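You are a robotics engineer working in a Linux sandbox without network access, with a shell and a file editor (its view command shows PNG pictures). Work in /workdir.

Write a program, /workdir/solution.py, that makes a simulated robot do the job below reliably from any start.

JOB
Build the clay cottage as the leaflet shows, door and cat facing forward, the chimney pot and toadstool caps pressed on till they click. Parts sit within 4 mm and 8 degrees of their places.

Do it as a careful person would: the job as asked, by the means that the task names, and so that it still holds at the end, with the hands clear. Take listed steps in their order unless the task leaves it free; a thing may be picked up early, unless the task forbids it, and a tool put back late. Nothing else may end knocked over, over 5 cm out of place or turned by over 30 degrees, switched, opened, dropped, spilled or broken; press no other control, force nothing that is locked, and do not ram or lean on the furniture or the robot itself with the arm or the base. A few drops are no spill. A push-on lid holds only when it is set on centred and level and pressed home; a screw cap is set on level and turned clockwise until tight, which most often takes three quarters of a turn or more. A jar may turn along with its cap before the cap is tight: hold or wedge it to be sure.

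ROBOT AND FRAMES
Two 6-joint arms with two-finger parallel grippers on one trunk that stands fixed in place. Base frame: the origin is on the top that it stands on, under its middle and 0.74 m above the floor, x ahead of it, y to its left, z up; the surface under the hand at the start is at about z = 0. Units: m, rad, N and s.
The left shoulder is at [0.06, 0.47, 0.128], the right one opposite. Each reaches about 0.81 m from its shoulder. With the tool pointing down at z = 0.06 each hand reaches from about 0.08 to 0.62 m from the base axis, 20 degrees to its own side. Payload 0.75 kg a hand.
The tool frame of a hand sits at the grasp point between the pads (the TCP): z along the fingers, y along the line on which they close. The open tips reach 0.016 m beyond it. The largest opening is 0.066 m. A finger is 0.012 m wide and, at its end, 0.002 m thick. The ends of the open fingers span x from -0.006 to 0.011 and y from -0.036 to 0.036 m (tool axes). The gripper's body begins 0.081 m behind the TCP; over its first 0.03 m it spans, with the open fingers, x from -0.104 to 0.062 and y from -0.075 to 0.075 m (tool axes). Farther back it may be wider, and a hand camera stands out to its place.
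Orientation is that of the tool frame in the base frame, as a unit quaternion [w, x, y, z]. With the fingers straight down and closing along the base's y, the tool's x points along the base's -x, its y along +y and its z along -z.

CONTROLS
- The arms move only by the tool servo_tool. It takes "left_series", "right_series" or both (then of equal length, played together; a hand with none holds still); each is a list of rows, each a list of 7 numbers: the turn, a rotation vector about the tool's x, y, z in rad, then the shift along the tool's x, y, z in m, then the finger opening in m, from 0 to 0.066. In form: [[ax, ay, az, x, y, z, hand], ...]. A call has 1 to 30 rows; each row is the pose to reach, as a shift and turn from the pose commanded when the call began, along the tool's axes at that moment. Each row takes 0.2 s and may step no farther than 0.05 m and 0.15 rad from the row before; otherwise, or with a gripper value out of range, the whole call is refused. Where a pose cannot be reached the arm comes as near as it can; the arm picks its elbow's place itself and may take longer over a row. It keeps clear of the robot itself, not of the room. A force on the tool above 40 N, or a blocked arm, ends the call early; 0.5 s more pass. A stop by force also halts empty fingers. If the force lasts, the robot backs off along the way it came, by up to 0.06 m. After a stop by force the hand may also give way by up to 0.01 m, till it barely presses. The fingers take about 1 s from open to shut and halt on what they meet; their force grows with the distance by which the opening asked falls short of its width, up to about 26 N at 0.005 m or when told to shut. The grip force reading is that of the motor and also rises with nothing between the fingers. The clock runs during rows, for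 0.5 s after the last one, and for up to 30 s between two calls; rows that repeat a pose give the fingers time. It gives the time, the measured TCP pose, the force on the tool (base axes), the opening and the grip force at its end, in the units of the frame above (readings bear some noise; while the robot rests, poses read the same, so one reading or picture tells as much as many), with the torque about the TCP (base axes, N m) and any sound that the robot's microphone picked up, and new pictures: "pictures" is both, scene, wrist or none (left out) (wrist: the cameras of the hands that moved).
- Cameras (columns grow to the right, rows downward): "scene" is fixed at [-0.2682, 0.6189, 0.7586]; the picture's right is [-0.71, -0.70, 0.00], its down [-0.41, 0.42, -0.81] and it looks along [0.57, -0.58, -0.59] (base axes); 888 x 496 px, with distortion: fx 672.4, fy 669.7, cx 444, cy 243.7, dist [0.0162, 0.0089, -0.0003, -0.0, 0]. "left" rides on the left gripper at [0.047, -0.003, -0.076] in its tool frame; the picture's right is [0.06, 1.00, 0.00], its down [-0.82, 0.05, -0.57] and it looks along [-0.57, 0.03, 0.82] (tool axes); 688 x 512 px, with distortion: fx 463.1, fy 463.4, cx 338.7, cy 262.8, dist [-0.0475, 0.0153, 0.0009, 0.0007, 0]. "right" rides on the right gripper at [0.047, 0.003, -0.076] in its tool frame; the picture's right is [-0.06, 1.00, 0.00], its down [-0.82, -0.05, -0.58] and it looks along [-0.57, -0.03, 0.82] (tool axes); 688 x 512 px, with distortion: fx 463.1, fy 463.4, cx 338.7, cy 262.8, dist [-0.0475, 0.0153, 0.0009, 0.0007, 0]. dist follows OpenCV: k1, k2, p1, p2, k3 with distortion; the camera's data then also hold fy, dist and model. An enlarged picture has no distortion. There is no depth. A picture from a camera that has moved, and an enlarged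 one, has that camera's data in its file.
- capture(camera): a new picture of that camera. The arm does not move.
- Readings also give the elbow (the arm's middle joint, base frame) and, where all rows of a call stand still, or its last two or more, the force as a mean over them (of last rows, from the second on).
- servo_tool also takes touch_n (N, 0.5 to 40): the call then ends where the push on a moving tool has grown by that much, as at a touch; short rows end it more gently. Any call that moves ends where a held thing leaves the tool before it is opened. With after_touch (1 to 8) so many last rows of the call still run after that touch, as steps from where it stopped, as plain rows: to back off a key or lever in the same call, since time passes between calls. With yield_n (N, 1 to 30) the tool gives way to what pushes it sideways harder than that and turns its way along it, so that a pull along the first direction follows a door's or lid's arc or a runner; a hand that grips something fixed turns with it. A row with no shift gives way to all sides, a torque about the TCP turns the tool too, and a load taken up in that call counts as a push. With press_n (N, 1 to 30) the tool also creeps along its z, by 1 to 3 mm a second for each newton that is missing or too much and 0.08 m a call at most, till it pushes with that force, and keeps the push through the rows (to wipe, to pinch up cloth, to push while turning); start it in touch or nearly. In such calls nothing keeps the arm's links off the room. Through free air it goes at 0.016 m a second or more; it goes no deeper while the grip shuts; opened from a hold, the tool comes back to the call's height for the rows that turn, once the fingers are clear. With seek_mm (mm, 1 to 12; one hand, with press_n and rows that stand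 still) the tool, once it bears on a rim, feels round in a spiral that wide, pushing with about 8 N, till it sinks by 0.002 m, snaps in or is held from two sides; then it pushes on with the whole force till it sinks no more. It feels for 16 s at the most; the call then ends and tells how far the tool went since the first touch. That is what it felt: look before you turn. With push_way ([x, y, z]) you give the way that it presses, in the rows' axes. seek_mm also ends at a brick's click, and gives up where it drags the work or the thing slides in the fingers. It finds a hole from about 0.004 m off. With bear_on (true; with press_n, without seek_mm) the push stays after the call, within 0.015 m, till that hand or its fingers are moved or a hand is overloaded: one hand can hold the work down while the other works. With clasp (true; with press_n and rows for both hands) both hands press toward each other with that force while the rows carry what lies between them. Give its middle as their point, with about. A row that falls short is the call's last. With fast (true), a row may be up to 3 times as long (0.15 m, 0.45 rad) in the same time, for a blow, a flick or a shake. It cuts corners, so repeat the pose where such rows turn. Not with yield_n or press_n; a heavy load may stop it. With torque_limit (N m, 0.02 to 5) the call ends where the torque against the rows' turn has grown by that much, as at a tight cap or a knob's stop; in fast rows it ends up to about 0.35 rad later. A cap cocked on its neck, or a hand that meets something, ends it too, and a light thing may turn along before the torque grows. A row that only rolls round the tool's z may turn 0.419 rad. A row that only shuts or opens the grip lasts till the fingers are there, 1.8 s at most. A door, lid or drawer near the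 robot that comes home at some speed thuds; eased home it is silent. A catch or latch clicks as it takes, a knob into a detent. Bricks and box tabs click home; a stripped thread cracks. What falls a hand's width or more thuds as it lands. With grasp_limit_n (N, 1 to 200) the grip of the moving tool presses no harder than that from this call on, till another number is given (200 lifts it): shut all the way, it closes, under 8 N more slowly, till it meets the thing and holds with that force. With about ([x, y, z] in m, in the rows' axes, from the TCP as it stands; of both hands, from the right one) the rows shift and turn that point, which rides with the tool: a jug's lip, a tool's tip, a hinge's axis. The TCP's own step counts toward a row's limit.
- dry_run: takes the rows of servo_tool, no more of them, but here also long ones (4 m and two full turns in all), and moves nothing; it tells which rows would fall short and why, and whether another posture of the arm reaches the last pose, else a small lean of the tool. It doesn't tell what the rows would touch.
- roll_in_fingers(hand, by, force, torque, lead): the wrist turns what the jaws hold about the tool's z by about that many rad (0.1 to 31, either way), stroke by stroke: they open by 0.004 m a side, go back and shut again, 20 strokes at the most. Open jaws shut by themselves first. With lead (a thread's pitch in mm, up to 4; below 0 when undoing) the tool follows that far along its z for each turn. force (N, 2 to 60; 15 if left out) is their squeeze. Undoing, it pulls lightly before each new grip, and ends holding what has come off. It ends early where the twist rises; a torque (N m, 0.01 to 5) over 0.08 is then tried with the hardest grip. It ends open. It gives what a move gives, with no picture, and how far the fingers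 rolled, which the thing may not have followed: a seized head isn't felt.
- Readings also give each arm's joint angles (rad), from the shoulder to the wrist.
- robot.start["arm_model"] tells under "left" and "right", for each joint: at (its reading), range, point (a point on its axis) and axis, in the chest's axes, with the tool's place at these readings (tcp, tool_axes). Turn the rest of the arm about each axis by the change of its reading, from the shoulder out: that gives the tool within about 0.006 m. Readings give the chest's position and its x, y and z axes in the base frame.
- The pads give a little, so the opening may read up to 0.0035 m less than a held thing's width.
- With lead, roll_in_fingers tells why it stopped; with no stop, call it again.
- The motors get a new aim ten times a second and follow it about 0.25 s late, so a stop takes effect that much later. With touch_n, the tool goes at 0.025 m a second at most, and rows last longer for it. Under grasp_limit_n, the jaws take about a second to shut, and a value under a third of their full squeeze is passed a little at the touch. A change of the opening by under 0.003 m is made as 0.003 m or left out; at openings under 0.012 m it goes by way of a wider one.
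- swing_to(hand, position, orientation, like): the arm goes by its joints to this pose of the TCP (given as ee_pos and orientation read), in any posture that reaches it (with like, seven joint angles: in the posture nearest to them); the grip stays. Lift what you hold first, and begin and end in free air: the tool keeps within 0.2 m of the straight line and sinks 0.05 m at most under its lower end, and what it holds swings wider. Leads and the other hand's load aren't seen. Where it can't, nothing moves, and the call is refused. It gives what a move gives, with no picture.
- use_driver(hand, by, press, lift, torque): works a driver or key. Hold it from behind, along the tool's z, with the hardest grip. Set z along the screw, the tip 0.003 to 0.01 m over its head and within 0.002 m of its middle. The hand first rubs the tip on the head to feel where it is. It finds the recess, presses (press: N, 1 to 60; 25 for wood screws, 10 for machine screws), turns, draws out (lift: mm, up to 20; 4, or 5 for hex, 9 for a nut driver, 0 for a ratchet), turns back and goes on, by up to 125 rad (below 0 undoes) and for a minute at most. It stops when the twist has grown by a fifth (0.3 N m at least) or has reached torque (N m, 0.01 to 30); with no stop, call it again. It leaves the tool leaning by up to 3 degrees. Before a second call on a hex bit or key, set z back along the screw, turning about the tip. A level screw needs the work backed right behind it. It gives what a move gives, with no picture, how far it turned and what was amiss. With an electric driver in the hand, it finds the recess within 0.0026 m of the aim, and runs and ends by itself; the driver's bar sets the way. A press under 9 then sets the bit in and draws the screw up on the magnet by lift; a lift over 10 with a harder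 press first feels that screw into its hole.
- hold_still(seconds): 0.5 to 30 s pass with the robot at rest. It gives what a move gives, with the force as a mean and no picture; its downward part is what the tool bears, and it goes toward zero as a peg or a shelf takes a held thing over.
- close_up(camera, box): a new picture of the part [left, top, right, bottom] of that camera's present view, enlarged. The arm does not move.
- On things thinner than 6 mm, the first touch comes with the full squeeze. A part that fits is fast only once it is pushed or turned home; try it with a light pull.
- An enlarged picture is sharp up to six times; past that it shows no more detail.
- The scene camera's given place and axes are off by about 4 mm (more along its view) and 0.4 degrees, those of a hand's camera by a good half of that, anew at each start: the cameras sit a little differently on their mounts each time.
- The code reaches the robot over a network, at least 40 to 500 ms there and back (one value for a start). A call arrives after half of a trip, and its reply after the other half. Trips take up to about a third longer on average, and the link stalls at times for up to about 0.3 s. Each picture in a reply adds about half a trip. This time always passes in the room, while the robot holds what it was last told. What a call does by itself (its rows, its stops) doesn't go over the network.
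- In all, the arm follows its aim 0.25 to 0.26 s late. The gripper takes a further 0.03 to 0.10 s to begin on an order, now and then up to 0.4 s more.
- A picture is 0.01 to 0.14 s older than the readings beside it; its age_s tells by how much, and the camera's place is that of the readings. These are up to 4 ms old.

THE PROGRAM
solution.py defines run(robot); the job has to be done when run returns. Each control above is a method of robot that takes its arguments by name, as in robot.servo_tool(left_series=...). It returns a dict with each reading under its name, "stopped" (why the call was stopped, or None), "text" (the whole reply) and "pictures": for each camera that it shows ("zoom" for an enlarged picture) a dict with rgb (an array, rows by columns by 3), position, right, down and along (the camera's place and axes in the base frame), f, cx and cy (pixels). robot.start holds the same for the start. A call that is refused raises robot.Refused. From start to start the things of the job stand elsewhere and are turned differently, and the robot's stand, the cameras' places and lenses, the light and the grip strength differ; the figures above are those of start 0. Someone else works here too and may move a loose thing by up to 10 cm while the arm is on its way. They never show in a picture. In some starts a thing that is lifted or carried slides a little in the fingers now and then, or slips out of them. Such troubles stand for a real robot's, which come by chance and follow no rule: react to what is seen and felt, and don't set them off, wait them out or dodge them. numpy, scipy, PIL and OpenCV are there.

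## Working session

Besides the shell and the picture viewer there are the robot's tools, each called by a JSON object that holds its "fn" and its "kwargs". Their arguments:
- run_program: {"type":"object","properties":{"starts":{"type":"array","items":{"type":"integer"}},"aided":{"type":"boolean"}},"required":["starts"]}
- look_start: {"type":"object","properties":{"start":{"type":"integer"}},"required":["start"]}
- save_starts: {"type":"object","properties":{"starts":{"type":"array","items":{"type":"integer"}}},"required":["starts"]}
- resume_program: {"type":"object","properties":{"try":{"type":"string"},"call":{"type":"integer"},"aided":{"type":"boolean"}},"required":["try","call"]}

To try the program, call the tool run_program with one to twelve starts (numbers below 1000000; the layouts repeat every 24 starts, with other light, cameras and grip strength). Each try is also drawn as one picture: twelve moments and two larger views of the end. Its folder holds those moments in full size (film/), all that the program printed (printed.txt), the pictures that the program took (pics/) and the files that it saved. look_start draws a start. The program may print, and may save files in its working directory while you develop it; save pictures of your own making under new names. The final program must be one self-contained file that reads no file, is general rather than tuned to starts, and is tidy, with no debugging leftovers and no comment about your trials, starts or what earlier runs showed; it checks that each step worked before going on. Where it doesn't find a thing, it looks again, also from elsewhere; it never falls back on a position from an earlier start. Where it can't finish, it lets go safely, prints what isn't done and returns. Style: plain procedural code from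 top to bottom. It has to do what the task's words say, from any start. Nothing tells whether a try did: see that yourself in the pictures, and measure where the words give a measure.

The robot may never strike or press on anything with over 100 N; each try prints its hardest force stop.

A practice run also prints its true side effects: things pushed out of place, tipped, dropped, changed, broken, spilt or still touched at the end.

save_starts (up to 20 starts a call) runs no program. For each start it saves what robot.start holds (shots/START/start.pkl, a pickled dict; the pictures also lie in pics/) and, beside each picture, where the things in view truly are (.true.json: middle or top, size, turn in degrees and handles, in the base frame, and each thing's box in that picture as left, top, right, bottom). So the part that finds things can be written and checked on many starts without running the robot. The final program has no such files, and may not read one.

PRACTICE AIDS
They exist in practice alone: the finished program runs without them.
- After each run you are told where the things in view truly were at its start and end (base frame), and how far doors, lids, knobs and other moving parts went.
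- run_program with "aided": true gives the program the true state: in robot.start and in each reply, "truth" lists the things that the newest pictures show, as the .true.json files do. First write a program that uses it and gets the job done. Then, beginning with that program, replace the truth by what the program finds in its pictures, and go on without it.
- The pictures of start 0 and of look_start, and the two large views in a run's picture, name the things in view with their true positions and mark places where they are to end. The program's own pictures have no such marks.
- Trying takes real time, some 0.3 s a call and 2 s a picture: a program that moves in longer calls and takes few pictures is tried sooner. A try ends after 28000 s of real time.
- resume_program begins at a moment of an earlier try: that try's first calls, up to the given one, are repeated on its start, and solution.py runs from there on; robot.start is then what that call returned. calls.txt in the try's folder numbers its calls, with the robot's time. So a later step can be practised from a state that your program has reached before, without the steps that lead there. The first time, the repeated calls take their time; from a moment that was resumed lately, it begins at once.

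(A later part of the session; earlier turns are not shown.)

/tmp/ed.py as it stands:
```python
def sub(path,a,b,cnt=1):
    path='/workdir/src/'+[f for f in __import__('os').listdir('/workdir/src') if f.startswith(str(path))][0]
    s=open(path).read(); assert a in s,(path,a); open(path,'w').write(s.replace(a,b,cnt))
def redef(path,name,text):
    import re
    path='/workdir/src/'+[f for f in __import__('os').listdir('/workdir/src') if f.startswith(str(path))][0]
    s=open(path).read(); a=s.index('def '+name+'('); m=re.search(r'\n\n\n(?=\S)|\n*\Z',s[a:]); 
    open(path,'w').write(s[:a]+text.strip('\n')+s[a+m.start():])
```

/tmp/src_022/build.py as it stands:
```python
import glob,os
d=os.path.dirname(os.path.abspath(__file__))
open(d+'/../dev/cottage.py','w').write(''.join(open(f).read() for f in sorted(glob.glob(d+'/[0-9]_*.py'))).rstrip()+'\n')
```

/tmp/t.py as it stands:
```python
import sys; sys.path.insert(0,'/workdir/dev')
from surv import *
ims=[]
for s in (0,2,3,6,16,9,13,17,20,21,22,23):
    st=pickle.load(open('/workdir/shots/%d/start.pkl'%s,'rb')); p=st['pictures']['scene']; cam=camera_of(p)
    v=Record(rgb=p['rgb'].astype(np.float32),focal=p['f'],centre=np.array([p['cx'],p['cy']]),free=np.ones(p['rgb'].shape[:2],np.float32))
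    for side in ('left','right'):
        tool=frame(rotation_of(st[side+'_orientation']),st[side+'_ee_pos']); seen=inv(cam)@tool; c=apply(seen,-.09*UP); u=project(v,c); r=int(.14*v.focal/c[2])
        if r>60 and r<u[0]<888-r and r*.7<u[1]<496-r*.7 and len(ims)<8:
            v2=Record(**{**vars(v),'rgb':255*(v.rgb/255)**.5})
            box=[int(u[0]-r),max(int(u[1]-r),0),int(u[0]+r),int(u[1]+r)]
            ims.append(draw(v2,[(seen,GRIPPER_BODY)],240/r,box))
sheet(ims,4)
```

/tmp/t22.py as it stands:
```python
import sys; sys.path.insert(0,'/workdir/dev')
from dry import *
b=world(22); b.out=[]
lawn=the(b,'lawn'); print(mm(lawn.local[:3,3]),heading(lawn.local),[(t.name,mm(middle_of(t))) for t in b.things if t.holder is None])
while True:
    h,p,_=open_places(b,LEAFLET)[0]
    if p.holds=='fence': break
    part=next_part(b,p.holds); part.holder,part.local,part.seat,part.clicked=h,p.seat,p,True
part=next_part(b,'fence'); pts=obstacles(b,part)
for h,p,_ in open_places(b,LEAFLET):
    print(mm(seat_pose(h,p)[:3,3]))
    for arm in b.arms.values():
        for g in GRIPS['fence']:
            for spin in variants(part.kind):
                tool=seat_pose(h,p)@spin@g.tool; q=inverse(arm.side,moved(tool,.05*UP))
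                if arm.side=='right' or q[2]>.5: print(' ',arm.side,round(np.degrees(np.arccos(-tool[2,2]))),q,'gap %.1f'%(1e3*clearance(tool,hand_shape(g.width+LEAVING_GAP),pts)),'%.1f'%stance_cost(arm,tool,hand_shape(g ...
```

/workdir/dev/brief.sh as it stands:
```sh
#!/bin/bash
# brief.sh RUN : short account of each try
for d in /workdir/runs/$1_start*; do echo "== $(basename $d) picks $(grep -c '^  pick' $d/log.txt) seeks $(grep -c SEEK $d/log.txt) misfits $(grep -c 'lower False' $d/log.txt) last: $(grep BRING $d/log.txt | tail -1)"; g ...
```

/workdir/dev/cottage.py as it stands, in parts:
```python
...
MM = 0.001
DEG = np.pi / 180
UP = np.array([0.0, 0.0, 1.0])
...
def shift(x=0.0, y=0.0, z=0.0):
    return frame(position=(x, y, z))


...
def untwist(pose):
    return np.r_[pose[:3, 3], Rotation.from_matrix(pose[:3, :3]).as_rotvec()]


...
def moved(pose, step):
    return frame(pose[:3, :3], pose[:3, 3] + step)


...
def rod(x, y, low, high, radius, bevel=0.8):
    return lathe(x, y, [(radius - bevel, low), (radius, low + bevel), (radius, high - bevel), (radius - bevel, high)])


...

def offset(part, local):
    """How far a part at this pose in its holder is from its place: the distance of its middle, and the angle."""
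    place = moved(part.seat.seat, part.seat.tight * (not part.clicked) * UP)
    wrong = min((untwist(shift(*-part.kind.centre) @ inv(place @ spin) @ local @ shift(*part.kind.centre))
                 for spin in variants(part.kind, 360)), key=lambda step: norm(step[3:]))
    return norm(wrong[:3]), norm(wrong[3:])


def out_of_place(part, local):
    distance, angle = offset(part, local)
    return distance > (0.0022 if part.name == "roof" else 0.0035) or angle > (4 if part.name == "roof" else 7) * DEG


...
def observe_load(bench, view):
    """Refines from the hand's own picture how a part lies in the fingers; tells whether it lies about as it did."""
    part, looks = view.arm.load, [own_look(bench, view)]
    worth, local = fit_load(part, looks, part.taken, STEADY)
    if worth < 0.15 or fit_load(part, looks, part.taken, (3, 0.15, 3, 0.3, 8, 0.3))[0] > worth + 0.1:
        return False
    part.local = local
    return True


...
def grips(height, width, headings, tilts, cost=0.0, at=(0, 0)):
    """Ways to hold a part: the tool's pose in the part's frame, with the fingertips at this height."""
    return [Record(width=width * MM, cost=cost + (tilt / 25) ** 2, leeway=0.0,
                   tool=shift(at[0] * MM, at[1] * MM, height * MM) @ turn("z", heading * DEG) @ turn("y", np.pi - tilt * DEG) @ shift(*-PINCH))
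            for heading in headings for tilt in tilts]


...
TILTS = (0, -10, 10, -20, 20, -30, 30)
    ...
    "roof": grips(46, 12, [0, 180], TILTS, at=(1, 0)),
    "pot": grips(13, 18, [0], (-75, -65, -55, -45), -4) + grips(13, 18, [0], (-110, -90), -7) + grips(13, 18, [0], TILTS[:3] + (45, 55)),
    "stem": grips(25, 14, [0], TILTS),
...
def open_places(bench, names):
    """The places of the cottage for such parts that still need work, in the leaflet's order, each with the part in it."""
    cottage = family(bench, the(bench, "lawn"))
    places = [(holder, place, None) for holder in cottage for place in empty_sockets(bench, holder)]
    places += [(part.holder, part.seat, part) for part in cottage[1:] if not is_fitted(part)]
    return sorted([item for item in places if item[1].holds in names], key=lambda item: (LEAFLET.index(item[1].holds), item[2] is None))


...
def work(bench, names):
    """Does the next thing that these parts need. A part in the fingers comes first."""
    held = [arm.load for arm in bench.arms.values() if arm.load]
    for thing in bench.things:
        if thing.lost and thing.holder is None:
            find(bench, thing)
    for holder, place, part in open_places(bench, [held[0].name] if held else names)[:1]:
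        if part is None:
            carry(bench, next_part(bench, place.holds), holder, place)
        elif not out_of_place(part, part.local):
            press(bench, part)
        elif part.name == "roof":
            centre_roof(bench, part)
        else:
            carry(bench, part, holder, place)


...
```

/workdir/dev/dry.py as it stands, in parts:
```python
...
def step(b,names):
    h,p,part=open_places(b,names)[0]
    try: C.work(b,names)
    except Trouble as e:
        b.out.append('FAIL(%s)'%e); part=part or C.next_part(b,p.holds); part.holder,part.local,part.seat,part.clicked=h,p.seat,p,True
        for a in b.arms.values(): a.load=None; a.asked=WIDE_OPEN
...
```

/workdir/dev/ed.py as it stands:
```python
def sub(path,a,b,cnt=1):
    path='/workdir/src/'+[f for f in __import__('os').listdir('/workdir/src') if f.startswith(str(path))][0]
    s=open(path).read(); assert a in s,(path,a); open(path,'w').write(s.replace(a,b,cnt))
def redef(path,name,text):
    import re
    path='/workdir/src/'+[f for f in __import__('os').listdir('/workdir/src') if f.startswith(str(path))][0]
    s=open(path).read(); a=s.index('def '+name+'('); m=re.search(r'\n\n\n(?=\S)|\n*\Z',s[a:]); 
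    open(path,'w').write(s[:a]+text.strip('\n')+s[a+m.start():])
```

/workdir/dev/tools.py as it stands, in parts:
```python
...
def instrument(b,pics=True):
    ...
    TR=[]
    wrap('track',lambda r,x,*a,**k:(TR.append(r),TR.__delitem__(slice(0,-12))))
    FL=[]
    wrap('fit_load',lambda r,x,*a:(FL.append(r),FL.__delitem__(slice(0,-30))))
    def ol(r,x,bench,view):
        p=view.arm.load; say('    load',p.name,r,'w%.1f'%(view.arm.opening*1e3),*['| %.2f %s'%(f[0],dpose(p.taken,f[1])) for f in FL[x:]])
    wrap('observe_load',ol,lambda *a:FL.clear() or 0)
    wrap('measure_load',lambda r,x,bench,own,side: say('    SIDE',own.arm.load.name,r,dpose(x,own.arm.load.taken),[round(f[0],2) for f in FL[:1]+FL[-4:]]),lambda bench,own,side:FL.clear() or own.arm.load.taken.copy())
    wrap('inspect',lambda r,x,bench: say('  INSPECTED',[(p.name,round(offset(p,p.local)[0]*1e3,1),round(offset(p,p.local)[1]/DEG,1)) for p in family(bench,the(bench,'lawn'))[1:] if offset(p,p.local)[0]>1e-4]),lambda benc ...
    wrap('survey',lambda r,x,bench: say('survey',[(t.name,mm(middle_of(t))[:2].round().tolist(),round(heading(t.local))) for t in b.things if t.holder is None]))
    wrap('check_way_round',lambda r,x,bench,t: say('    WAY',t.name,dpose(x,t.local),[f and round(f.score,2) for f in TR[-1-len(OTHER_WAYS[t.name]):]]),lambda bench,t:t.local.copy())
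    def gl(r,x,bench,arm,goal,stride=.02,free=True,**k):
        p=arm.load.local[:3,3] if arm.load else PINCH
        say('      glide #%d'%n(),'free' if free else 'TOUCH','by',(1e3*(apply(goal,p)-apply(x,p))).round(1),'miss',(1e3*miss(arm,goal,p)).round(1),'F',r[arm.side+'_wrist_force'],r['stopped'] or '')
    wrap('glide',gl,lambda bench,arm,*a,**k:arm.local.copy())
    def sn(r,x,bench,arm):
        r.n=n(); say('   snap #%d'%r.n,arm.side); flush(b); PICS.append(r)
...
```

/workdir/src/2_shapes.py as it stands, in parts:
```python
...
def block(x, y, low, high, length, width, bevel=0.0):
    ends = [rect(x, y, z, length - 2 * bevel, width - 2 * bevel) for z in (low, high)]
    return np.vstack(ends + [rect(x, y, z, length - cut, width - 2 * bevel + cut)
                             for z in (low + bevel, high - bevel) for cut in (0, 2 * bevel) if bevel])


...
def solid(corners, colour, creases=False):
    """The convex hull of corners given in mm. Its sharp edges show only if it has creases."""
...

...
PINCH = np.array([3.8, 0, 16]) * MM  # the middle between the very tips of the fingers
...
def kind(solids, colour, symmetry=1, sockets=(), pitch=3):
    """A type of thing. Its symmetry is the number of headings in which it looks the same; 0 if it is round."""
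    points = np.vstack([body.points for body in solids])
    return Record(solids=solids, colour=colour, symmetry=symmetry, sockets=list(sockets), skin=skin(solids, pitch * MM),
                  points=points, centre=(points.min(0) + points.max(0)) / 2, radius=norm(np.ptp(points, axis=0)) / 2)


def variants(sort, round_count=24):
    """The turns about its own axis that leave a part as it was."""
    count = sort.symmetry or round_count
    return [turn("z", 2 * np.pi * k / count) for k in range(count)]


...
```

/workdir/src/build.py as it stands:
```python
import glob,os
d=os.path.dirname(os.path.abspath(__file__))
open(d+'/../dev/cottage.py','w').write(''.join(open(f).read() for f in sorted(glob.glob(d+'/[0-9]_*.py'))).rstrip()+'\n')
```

View /workdir/v/a.png

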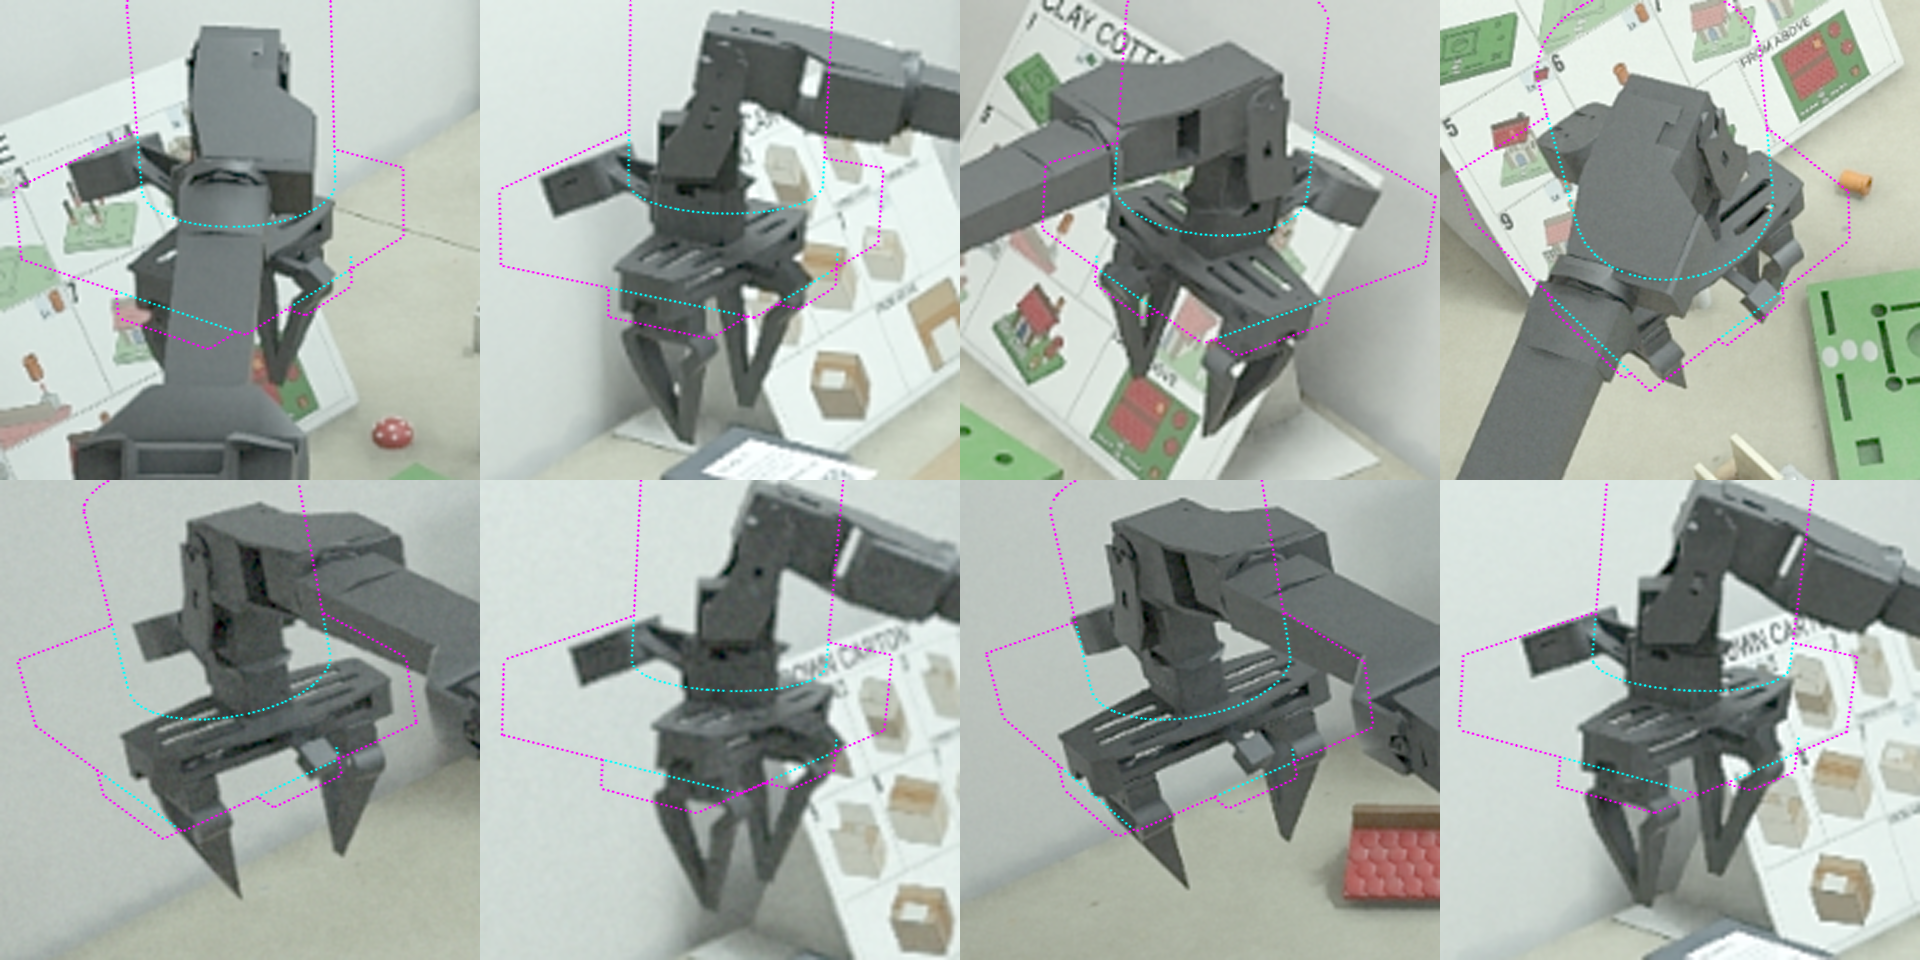

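```bash
cd /workdir; python3 - <<'E'
import sys; sys.path.insert(0,'/workdir/dev')
from ed import *
sub(2,"""GRIPPER_BODY = [solid(block(2, 0, -81, -64, 66, 150), "black"), solid(block(-21, 0, -125, -81, 166, 150), "black"),
                solid(block(47, 0, -90, -70, 30, 44), "black"), solid(rod(0, 0, -235, -125, 55), "black")]""",
"""GRIPPER_BODY = [solid(block(2, 0, -106, -64, 68, 152), "black"), solid(block(-68, 0, -150, -88, 76, 56), "black"),
                solid(block(47, 0, -100, -66, 32, 44), "black"), solid(rod(0, 0, -235, -106, 50), "black")]""")
E
python3 src/build.py; python3 /tmp/t.py; python3 /tmp/t22.py | head -38 | grep -v inf
```

```text
[ 147. -130.    0.] -92.0 [('lawn', array([ 147., -130.,    8.])), ('rack', array([215.  , 139.75,   8.  ])), ('stand', array([ 220., -318.,    8.])), ('leaflet', array([ 567.24, -113.  ,  130.35])), ('roof', array([341. , 278. ,  27.8])), ('light', array([96., 41., 18.])), ('cat', array([ 404.63, -274.3 ,   27.  ])), ('stem', array([ 355., -255.,   23.])), ('stem', array([ 398., -404.,   23.])), ('cap', array([377.66, -81.52,   8.6 ])), ('cap', array([315.93, -70.8 ,   8.6 ])), ('pot', array([ 296.72, -486.81,    9.5 ]))]
[ 87.34 -61.88   5.  ]
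  left 0 [-1.51  0.68  0.98  0.    1.49 -1.48] gap 2.5 6.1
  left 10 [-1.58  0.67  1.    0.18  1.47 -1.57] gap 10.7 2.1
  right 0 [ 1.49  0.24  1.69 -0.    1.21  1.53] gap 2.5 5.4
  right 10 [ 1.59  0.24  1.7  -0.19  1.22  1.69] gap 10.7 1.7
```

View /workdir/v/a.png

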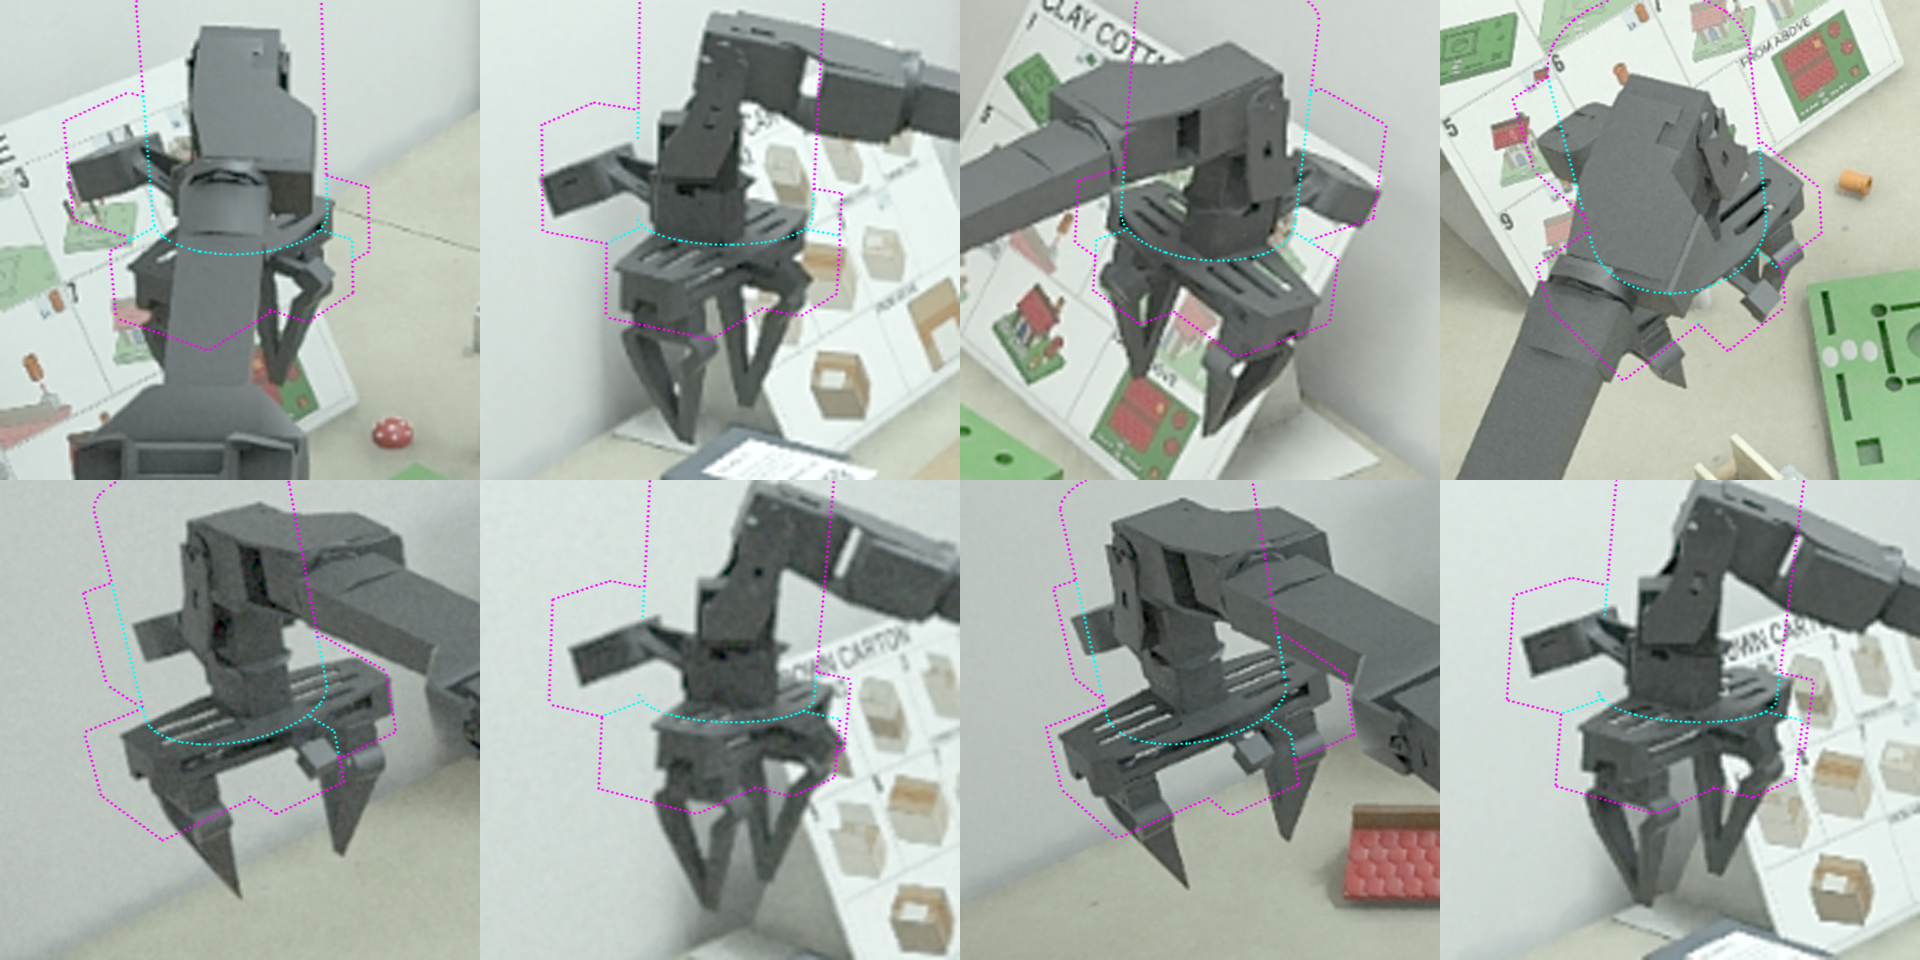

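```bash
cd /workdir; python3 - <<'E'
import sys; sys.path.insert(0,'/workdir/dev')
from ed import *
redef(5,'offset','''def offset(part, local):
    """The twist about its middle by which a part at this pose in its holder is off its place."""
    place = moved(part.seat.seat, part.seat.tight * (not part.clicked) * UP)
    return min((untwist(shift(*-part.kind.centre) @ inv(place @ spin) @ local @ shift(*part.kind.centre))
                for spin in variants(part.kind, 360)), key=lambda step: norm(step[3:]))''')
redef(5,'out_of_place','''def out_of_place(part, local):
    """The roof is not keyed and can be centred again, so it is held to closer limits."""
    wrong, (aside, angle) = offset(part, local), (2.4, 4) if part.name == "roof" else (3.5, 7)
    return norm(wrong[:2]) > aside * MM or norm(wrong[:3]) > 3.8 * MM or norm(wrong[3:]) > angle * DEG''')
sub(5,"> worth + 0.1:","> worth + 0.1 + 0.08 * part.alarms:")
sub(6,"""grips(13, 18, [0], (-75, -65, -55, -45), -4) + grips(13, 18, [0], (-110, -90), -7) + grips(13, 18, [0], TILTS[:3] + (45, 55))""",
"""grips(13, 17.8, [0], (-75, -65, -55, -45), -4) + grips(13, 17.8, [0], (-110, -90), -7) + grips(13, 17.8, [0], TILTS[:3] + (45, 55))""")
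sub(8,"""    for holder, place, part in open_places(bench, [held[0].name] if held else names)[:1]:
""","""    places = [item for item in open_places(bench, [held[0].name]) if item[2] is None] if held else open_places(bench, names)
    for holder, place, part in places[:1]:
""")
E
sed -i "s/round(offset(p,p.local)\[0\]\*1e3,1),round(offset(p,p.local)\[1\]\/DEG,1)) for p in family(bench,the(bench,'lawn'))\[1:\] if offset(p,p.local)\[0\]>1e-4/mm(offset(p,p.local)[:3]).round(1).tolist(),round(norm(offset(p,p.local)[3:])\/DEG,1)) for p in family(bench,the(bench,'lawn'))[1:] if norm(offset(p,p.local))>1e-4/" dev/tools.py; grep -n INSPECTED dev/tools.py | cut -c1-260; python3 src/build.py; cat solution.py; python3 dev/dry.py 22
```

```text
69:    wrap('inspect',lambda r,x,bench: say('  INSPECTED',[(p.name,mm(offset(p,p.local)[:3]).round(1).tolist(),round(norm(offset(p,p.local)[3:])/DEG,1)) for p in family(bench,the(bench,'lawn'))[1:] if norm(offset(p,p.local))>1e-4]),lambda bench:say('  inspect 
import sys; sys.path.insert(0,'/workdir/dev')
import devrun
def run(robot): devrun.go(robot)
22 74s lightR0:8 wallL0:2>rack potR45:9 fenceL0:3>rack
```

{"fn": "run_program", "kwargs": {"starts": [14,15,17,18,19,20,21,22]}}

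```text
start 14: the program ran to its end; ended at 1381 s after 731 calls; force stops 0; side effects: none; picture: runs/024_start14/film.png
truly, at the start (base frame, m): cottage lawn middle [0.298, -0.113, 0.008], turned -2.0 degrees; battery tea light middle [0.056, 0.26, 0.018], turned -64.0 degrees; blue door wall middle [0.215, 0.054, 0.039], turned 0.0 degrees; window wall middle [0.215, 0.089, 0.039], turned 0.0 degrees; window wall middle [0.215, 0.123, 0.039], turned 0.0 degrees; window wall middle [0.215, 0.157, 0.039], turned 0.0 degrees; corner log middle [0.196, -0.296, 0.039], turned -90.0 degrees; corner log middle [0.196, -0.34, 0.039], turned -90.0 degrees; corner log middle [0.244, -0.296, 0.039], turned -90.0 degrees; corner log middle [0.244, -0.34, 0.039], turned -90.0 degrees; cottage roof middle [0.325, 0.115, 0.028], turned -100.0 degrees; toadstool stem middle [0.321, -0.317, 0.023], turned -131.0 degrees; toadstool stem middle [0.276, -0.233, 0.023], turned 179.0 degrees; picket fence middle [0.215, 0.225, 0.024], turned 0.0 degrees; picket fence middle [0.215, 0.191, 0.024], turned 0.0 degrees; cat figure middle [0.339, -0.417, 0.026], turned 52.0 degrees
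truly, at the end (base frame, m): cottage lawn middle [0.298, -0.113, 0.008], turned -2.0 degrees; battery tea light middle [0.273, -0.098, 0.023], turned -69.0 degrees; window wall middle [0.274, -0.062, 0.039], turned -2.0 degrees; window wall middle [0.237, -0.096, 0.039], turned -92.0 degrees; window wall middle [0.309, -0.099, 0.039], turned -92.0 degrees; corner log middle [0.239, -0.06, 0.039], turned -47.0 degrees; corner log middle [0.236, -0.133, 0.039], turned -121.0 degrees; corner log middle [0.31, -0.063, 0.039], turned -92.0 degrees; cottage roof middle [0.273, -0.098, 0.094], turned -2.0 degrees; toadstool stem middle [0.37, -0.112, 0.028], turned -73.0 degrees; toadstool stem middle [0.359, -0.066, 0.028], turned -116.0 degrees; picket fence middle [0.312, -0.176, 0.024], turned -2.0 degrees; picket fence middle [0.23, -0.173, 0.024], turned -2.0 degrees; cat figure middle [0.364, -0.166, 0.031], turned -1.0 degrees; chimney pot middle [0.31, -0.069, 0.12], turned 88.0 degrees; toadstool cap middle [0.37, -0.112, 0.052], turned -30.0 degrees
The cottage is built.
calls 724 clock 1381.1

start 15: the simulator could not run this start; take another

start 17: the simulator could not run this start; take another

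start 18: the program ran to its end; ended at 1140 s after 709 calls; force stops 0; side effects: none; picture: runs/024_start18/film.png
truly, at the start (base frame, m): cottage lawn middle [0.242, -0.224, 0.008], turned 7.0 degrees; battery tea light middle [0.29, -0.088, 0.018], turned -15.0 degrees; blue door wall middle [0.265, 0.004, 0.039], turned 0.0 degrees; window wall middle [0.265, 0.039, 0.039], turned 0.0 degrees; window wall middle [0.265, 0.073, 0.039], turned 0.0 degrees; window wall middle [0.265, 0.107, 0.039], turned 0.0 degrees; corner log middle [0.246, -0.346, 0.039], turned -90.0 degrees; corner log middle [0.246, -0.39, 0.039], turned -90.0 degrees; corner log middle [0.294, -0.346, 0.039], turned -90.0 degrees; corner log middle [0.294, -0.39, 0.039], turned -90.0 degrees; cottage roof middle [0.408, 0.013, 0.028], turned -86.0 degrees; toadstool stem middle [0.44, -0.302, 0.023], turned 8.0 degrees; toadstool stem middle [0.193, -0.466, 0.023], turned 15.0 degrees; picket fence middle [0.265, 0.175, 0.024], turned 0.0 degrees; picket fence middle [0.265, 0.141, 0.024], turned 0.0 degrees; cat figure middle [0.444, -0.509, 0.026], turned -80.0 degrees
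truly, at the end (base frame, m): cottage lawn middle [0.242, -0.224, 0.008], turned 7.0 degrees; battery tea light middle [0.215, -0.211, 0.023], turned -40.0 degrees; blue door wall middle [0.219, -0.249, 0.039], turned 6.0 degrees; window wall middle [0.211, -0.176, 0.039], turned 7.0 degrees; window wall middle [0.18, -0.216, 0.039], turned 96.0 degrees; window wall middle [0.251, -0.208, 0.039], turned 97.0 degrees; corner log middle [0.176, -0.18, 0.039], turned -39.0 degrees; corner log middle [0.184, -0.251, 0.039], turned -113.0 degrees; corner log middle [0.247, -0.171, 0.039], turned -70.0 degrees; corner log middle [0.255, -0.244, 0.039], turned -128.0 degrees; cottage roof middle [0.215, -0.211, 0.094], turned 7.0 degrees; toadstool stem middle [0.296, -0.167, 0.028], turned 104.0 degrees; toadstool stem middle [0.313, -0.212, 0.028], turned -8.0 degrees; picket fence middle [0.265, -0.284, 0.024], turned 7.0 degrees; picket fence middle [0.183, -0.293, 0.024], turned 7.0 degrees; cat figure middle [0.316, -0.266, 0.031], turned 7.0 degrees
The cottage is built.
calls 709 clock 1140.1

start 19: the program ran to its end; ended at 618 s after 387 calls; force stops 0; side effects: none; picture: runs/024_start19/film.png
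truly, at the start (base frame, m): cottage lawn middle [0.241, -0.121, 0.008], turned -86.0 degrees; battery tea light middle [0.395, 0.002, 0.018], turned 65.0 degrees; blue door wall middle [0.215, 0.054, 0.039], turned 0.0 degrees; window wall middle [0.215, 0.089, 0.039], turned 0.0 degrees; window wall middle [0.215, 0.123, 0.039], turned 0.0 degrees; window wall middle [0.215, 0.157, 0.039], turned 0.0 degrees; corner log middle [0.196, -0.296, 0.039], turned -90.0 degrees; corner log middle [0.196, -0.34, 0.039], turned -90.0 degrees; corner log middle [0.244, -0.296, 0.039], turned -90.0 degrees; corner log middle [0.244, -0.34, 0.039], turned -90.0 degrees; cottage roof middle [0.479, 0.24, 0.028], turned 43.0 degrees; toadstool stem middle [0.128, -0.184, 0.023], turned 177.0 degrees; toadstool stem middle [0.131, -0.361, 0.023], turned 19.0 degrees; picket fence middle [0.215, 0.225, 0.024], turned 0.0 degrees; picket fence middle [0.215, 0.191, 0.024], turned 0.0 degrees; cat figure middle [0.423, -0.172, 0.026], turned 122.0 degrees
truly, at the end (base frame, m): cottage lawn middle [0.241, -0.121, 0.008], turned -86.0 degrees; battery tea light middle [0.254, -0.095, 0.023], turned 8.0 degrees; blue door wall middle [0.216, -0.097, 0.039], turned -86.0 degrees; window wall middle [0.291, -0.092, 0.039], turned -86.0 degrees; window wall middle [0.253, -0.057, 0.039], turned 4.0 degrees; window wall middle [0.257, -0.131, 0.039], turned 4.0 degrees; corner log middle [0.289, -0.057, 0.039], turned -42.0 degrees; corner log middle [0.217, -0.061, 0.039], turned -131.0 degrees; corner log middle [0.293, -0.129, 0.039], turned -72.0 degrees; corner log middle [0.222, -0.133, 0.039], turned -101.0 degrees; cottage roof middle [0.253, -0.092, 0.094], turned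 -86.0 degrees; toadstool stem middle [0.128, -0.184, 0.023], turned 177.0 degrees; toadstool stem middle [0.131, -0.361, 0.023], turned 19.0 degrees; picket fence middle [0.215, 0.225, 0.024], turned 0.0 degrees; picket fence middle [0.215, 0.191, 0.024], turned 0.0 degrees; cat figure middle [0.423, -0.172, 0.026], turned 122.0 degrees
Stopping, because the tries are used up
Not done: fence, fence, roof, cap, cap, cat, pot, stem, stem
calls 387 clock 617.7

start 20: the program ran to its end; ended at 1078 s after 696 calls; force stops 0; side effects: none; picture: runs/024_start20/film.png
truly, at the start (base frame, m): cottage lawn middle [0.266, -0.171, 0.008], turned -89.0 degrees; battery tea light middle [0.102, -0.162, 0.018], turned 154.0 degrees; blue door wall middle [0.215, 0.004, 0.039], turned 0.0 degrees; window wall middle [0.215, 0.039, 0.039], turned 0.0 degrees; window wall middle [0.215, 0.073, 0.039], turned 0.0 degrees; window wall middle [0.215, 0.107, 0.039], turned 0.0 degrees; corner log middle [0.196, -0.346, 0.039], turned -90.0 degrees; corner log middle [0.196, -0.39, 0.039], turned -90.0 degrees; corner log middle [0.244, -0.346, 0.039], turned -90.0 degrees; corner log middle [0.244, -0.39, 0.039], turned -90.0 degrees; cottage roof middle [0.333, 0.087, 0.028], turned 168.0 degrees; toadstool stem middle [0.385, -0.248, 0.023], turned 79.0 degrees; toadstool stem middle [0.134, -0.046, 0.023], turned 119.0 degrees; picket fence middle [0.215, 0.175, 0.024], turned 0.0 degrees; picket fence middle [0.215, 0.141, 0.024], turned 0.0 degrees; cat figure middle [0.324, -0.488, 0.026], turned 137.0 degrees
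truly, at the end (base frame, m): cottage lawn middle [0.266, -0.171, 0.008], turned -89.0 degrees; battery tea light middle [0.281, -0.145, 0.023], turned 145.0 degrees; blue door wall middle [0.242, -0.146, 0.039], turned -89.0 degrees; window wall middle [0.28, -0.109, 0.039], turned 1.0 degrees; window wall middle [0.281, -0.182, 0.039], turned 1.0 degrees; corner log middle [0.316, -0.108, 0.039], turned -43.0 degrees; corner log middle [0.244, -0.11, 0.039], turned -134.0 degrees; corner log middle [0.246, -0.182, 0.039], turned -119.0 degrees; cottage roof middle [0.281, -0.145, 0.094], turned -89.0 degrees; toadstool stem middle [0.272, -0.243, 0.028], turned 87.0 degrees; toadstool stem middle [0.317, -0.23, 0.028], turned 95.0 degrees; picket fence middle [0.204, -0.188, 0.024], turned -89.0 degrees; picket fence middle [0.203, -0.106, 0.024], turned -89.0 degrees; cat figure middle [0.217, -0.24, 0.031], turned -88.0 degrees; chimney pot middle [0.312, -0.181, 0.12], turned -71.0 degrees; toadstool cap middle [0.272, -0.243, 0.052], turned -133.0 degrees
The cottage is built.
calls 696 clock 1078.2

start 21: the program ran to its end; ended at 1257 s after 675 calls; force stops 0; side effects: none; picture: runs/024_start21/film.png
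truly, at the start (base frame, m): cottage lawn middle [0.188, -0.143, 0.008], turned 104.0 degrees; blue door wall middle [0.265, 0.004, 0.039], turned 0.0 degrees; window wall middle [0.265, 0.039, 0.039], turned 0.0 degrees; window wall middle [0.265, 0.073, 0.039], turned 0.0 degrees; window wall middle [0.265, 0.107, 0.039], turned 0.0 degrees; corner log middle [0.246, -0.346, 0.039], turned -90.0 degrees; corner log middle [0.246, -0.39, 0.039], turned -90.0 degrees; corner log middle [0.294, -0.346, 0.039], turned -90.0 degrees; corner log middle [0.294, -0.39, 0.039], turned -90.0 degrees; cottage roof middle [0.538, 0.144, 0.028], turned 179.0 degrees; toadstool stem middle [0.368, -0.366, 0.023], turned 172.0 degrees; toadstool stem middle [0.419, -0.471, 0.023], turned 179.0 degrees; picket fence middle [0.265, 0.175, 0.024], turned 0.0 degrees; cat figure middle [0.167, -0.393, 0.026], turned 67.0 degrees; chimney pot middle [0.385, -0.318, 0.009], turned -116.0 degrees; toadstool cap middle [0.373, -0.171, 0.009], turned 12.0 degrees
truly, at the end (base frame, m): cottage lawn middle [0.188, -0.143, 0.008], turned 104.0 degrees; battery tea light middle [0.18, -0.171, 0.023], turned -121.0 degrees; blue door wall middle [0.216, -0.162, 0.039], turned 104.0 degrees; window wall middle [0.145, -0.18, 0.039], turned 103.0 degrees; window wall middle [0.188, -0.206, 0.039], turned 14.0 degrees; window wall middle [0.171, -0.137, 0.039], turned 14.0 degrees; corner log middle [0.153, -0.215, 0.039], turned -46.0 degrees; corner log middle [0.223, -0.198, 0.039], turned -122.0 degrees; corner log middle [0.136, -0.145, 0.039], turned -63.0 degrees; corner log middle [0.206, -0.128, 0.039], turned -106.0 degrees; cottage roof middle [0.18, -0.171, 0.094], turned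 103.0 degrees; toadstool stem middle [0.167, -0.074, 0.028], turned 160.0 degrees; toadstool stem middle [0.419, -0.471, 0.023], turned 179.0 degrees; picket fence middle [0.265, 0.141, 0.024], turned 0.0 degrees; cat figure middle [0.167, -0.393, 0.026], turned 67.0 degrees; chimney pot middle [0.143, -0.143, 0.12], turned -166.0 degrees
Stopping, because the tries are used up
Not done: fence, fence, cap, cap, cat, stem
calls 675 clock 1257.4

start 22: the simulator could not run this start; take another
```

```bash
cd /workdir; bash dev/brief.sh 024 700; ls runs/024_start15 runs/024_start17 runs/024_start22; tail -3 runs/024_start{15,17,22}/log.txt | cut -c1-200
```

```text
== 024_start14 picks 21 seeks 0 misfits 0 last: BRING ['fence'] #687
#273 wall may have slid in fingers;

The cottage is built.
calls 724 clock 1381.1
== 024_start15 picks 11 seeks 0 misfits 0 last: BRING ['pot'] #373
#244 wall may have slid in fingers;#372 no hand can carry pot to its place;#373 no hand can carry pot to its place;#373 no hand can carry pot to its place;#373 no hand can carry pot to its place;#373 no hand can carry pot to its place;#373 no hand can carry pot to its place;#373 no hand can carry pot to its place;#373 no hand can carry pot to its place;#373 no hand can carry pot to its place;#373 no hand can carry pot to its place;#373 no hand can carry pot to its place;#373 no hand can carry pot to its place;#373 no hand can carry pot to its place;#373 no hand can carry pot to its place;#373 no hand can carry pot to its place;#373 no hand can carry pot to its place;#373 no hand can carry po

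Stopping, because the tries are used up
Not done: fence, fence, cap, cap, cat, pot, stem, stem
== 024_start17 picks 12 seeks 0 misfits 0 last: BRING ['pot'] #417
#416 no hand can carry pot to its place;#417 no hand can carry pot to its place;#417 no hand can carry pot to its place;#417 no hand can carry pot to its place;#417 no hand can carry pot to its place;#417 no hand can carry pot to its place;#417 no hand can carry pot to its place;#417 no hand can carry pot to its place;#417 no hand can carry pot to its place;#417 no hand can carry pot to its place;#417 no hand can carry pot to its place;#417 no hand can carry pot to its place;#417 no hand can carry pot to its place;#417 no hand can carry pot to its place;#417 no hand can carry pot to its place;#417 no hand can carry pot to its place;#417 no hand can carry pot to its place;#417 no hand can car

Stopping, because the tries are used up
Not done: fence, fence, cap, cap, cat, pot, stem, stem
== 024_start18 picks 25 seeks 0 misfits 0 last: BRING ['fence'] #669
#434 stem is not where it was;  find stem #435 t=676;#439 stem is not where it was;  find stem #440 t=693;#448 stem is not where it was;  find stem #449 t=716;#453 stem is not where it was;  find stem #454 t=729;#487 stem is not where it was;  find stem #488 t=789;#492 stem is not where it was;  find stem #493 t=802;

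The cottage is built.
calls 709 clock 1140.1
== 024_start19 picks 11 seeks 0 misfits 0 last: BRING ['roof'] #386
#373 roof may have slid in fingers;#379 left hand was stopped: stopped (left hand): held thing left tool; commanded pose is now measured one;#379 roof has left fingers;  find roof #381 t=578;#386 no hand can carry roof to its place;#386 no hand can carry roof to its place;#386 no hand can carry roof to its place;#386 no hand can carry roof to its place;#386 no hand can carry roof to its place;#386 no hand can carry roof to its place;#386 no hand can carry roof to its place;#386 no hand can carry roof to its place;#386 no hand can carry roof to its place;#386 no hand can carry roof to its place;#386 no hand can carry roof to its place;#386 no hand can carry roof to its place;#386 no hand can 

Stopping, because the tries are used up
Not done: fence, fence, roof, cap, cap, cat, pot, stem, stem
calls 387 clock 617.7
== 024_start20 picks 20 seeks 0 misfits 0 last: BRING ['fence'] #659

The cottage is built.
calls 696 clock 1078.2
== 024_start21 picks 47 seeks 0 misfits 0 last: BRING ['stem'] #668
#32 light is not where it was;  find light #33 t=72;#522 stem is not where it was;  find stem #523 t=846;#527 stem is not where it was;  find stem #528 t=860;#532 stem is not where it was;  find stem #533 t=874;#537 stem is not where it was;  find stem #538 t=887;#542 stem is not where it was;  find stem #543 t=901;#547 stem is not where it was;  find stem #548 t=914;#552 stem is not where it was;  find stem #553 t=928;#557 stem is not where it was;  find stem #558 t=941;#562 stem is not where it was;  find stem #563 t=955;#567 stem is not where it was;  find stem #568 t=969;#572 stem is not where it was;  find stem #573 t=983;#577 stem is not where it was;  find stem #578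 t=997;#582 stem is

Stopping, because the tries are used up
Not done: fence, fence, cap, cap, cat, stem
calls 675 clock 1257.4
== 024_start22 picks 11 seeks 0 misfits 0 last: BRING ['pot'] #387
#386 no hand can carry pot to its place;#387 no hand can carry pot to its place;#387 no hand can carry pot to its place;#387 no hand can carry pot to its place;#387 no hand can carry pot to its place;#387 no hand can carry pot to its place;#387 no hand can carry pot to its place;#387 no hand can carry pot to its place;#387 no hand can carry pot to its place;#387 no hand can carry pot to its place;#387 no hand can carry pot to its place;#387 no hand can carry pot to its place;#387 no hand can carry pot to its place;#387 no hand can carry pot to its place;#387 no hand can carry pot to its place;#387 no hand can carry pot to its place;#387 no hand can carry pot to its place;#387 no hand can car

Stopping, because the tries are used up
Not done: fence, fence, cap, cap, cat, pot, stem, stem
runs/024_start15:
log.txt
ov
pics
printed.txt
solution.py
st

runs/024_start17:
log.txt
ov
pics
printed.txt
solution.py
st

runs/024_start22:
log.txt
ov
pics
printed.txt
solution.py
sttail: option used in invalid context -- 3
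```

```bash
cd /workdir; for s in 15 17 22; do echo == $s; grep -v "TROUBLE\|^BRING" runs/024_start$s/log.txt | tail -n 6 | cut -c1-200; cat runs/024_start$s/printed.txt | tail -n 5; ls -la --time-style=full-iso runs/024_start$s/ | head; done; dmesg 2>/dev/null | tail -5; free -m
```

```text
== 15
   snap #371 right
    obs pot s0.68 n48 sh0.75 st0.6 [ 0.4 -0.1 -0.1] [-0.1 -0.  -0. ] 
    WAY pot [ 1.7 -0.   0.1] [-0.1 -4.1  0. ] [0.58, 0.31]
      glide #373 TOUCH by [ 0.  0. 45.] miss [ 0.9  0.2 -0.5] F [0.3, 0.4, -3.1] 
Stopping, because the tries are used up
Not done: fence, fence, cap, cap, cat, pot, stem, stem
Stopping, because the tries are used up
Not done: fence, fence, cap, cap, cat, pot, stem, stem
total 84
drwxr-xr-x  6 agent agent  4096 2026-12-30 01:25:41.158839378 +0000 .
drwxr-xr-x 58 agent agent  4096 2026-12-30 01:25:48.266839717 +0000 ..
drwxr-xr-x  2 agent agent 20480 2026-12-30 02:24:25.799007878 +0000 .link
-rw-r--r--  1 agent agent 30340 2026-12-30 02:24:25.777629161 +0000 log.txt
drwxr-xr-x  2 agent agent  4096 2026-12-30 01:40:02.214880542 +0000 ov
drwxr-xr-x  2 agent agent  4096 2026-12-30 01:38:47.738895051 +0000 pics
-rw-r--r--  1 agent agent    95 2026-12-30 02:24:25.777629161 +0000 printed.txt
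-rw-r--r--  1 agent agent    93 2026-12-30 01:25:36.551619782 +0000 solution.py
drwxr-xr-x  2 agent agent  4096 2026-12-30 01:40:02.219016375 +0000 st
== 17
   snap #415 right
    obs pot s0.59 n44 sh0.69 st0.5 [ 0.3 -0.1  0.5] [ 0.2 -0.   0. ] 
    WAY pot [ 1.8 -0.1  0.7] [ 0.1 -4.3 -0. ] [0.45, 0.31]
      glide #417 TOUCH by [ 0.  0. 45.] miss [ 1.4 -0.8  0.6] F [-0.4, -0.1, -4.2] 
Stopping, because the tries are used up
Not done: fence, fence, cap, cap, cat, pot, stem, stem
Stopping, because the tries are used up
Not done: fence, fence, cap, cap, cat, pot, stem, stem
total 88
drwxr-xr-x  6 agent agent  4096 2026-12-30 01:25:40.974839369 +0000 .
drwxr-xr-x 58 agent agent  4096 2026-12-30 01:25:48.266839717 +0000 ..
drwxr-xr-x  2 agent agent 20480 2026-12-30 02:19:39.698553310 +0000 .link
-rw-r--r--  1 agent agent 34465 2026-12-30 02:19:39.681271495 +0000 log.txt
drwxr-xr-x  2 agent agent  4096 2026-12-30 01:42:16.058886940 +0000 ov
drwxr-xr-x  2 agent agent  4096 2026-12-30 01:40:12.619424123 +0000 pics
-rw-r--r--  1 agent agent    95 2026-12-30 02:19:39.681271495 +0000 printed.txt
-rw-r--r--  1 agent agent    93 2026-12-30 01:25:36.175351451 +0000 solution.py
drwxr-xr-x  2 agent agent  4096 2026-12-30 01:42:16.063921039 +0000 st
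== 22
   snap #385 right
    obs pot s0.65 n50 sh0.77 st0.5 [ 0.2  0.9 -0.5] [-0. -0.  0.] 
    WAY pot [ 1.1  0.4 -0.8] [-0.9 -2.3  0. ] [0.59, 0.38]
      glide #387 TOUCH by [ 0.  0. 45.] miss [-1.3  0.4 -0.1] F [0.0, 0.5, -2.5] 
Stopping, because the tries are used up
Not done: fence, fence, cap, cap, cat, pot, stem, stem
Stopping, because the tries are used up
Not done: fence, fence, cap, cap, cat, pot, stem, stem
total 84
drwxr-xr-x  6 agent agent  4096 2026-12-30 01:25:52.126839902 +0000 .
drwxr-xr-x 58 agent agent  4096 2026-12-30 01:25:48.266839717 +0000 ..
drwxr-xr-x  2 agent agent 20480 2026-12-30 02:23:29.983005209 +0000 .link
-rw-r--r--  1 agent agent 32643 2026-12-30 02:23:29.967983748 +0000 log.txt
drwxr-xr-x  2 agent agent  4096 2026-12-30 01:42:00.638886203 +0000 ov
drwxr-xr-x  2 agent agent  4096 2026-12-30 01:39:48.719779600 +0000 pics
-rw-r--r--  1 agent agent    95 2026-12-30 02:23:29.967983748 +0000 printed.txt
-rw-r--r--  1 agent agent    93 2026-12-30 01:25:47.751270541 +0000 solution.py
drwxr-xr-x  2 agent agent  4096 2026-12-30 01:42:00.645278504 +0000 st
               total        used        free      shared  buff/cache   available
Mem:            3984         379        2891          13         960        3604
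Swap:              0           0           0
```

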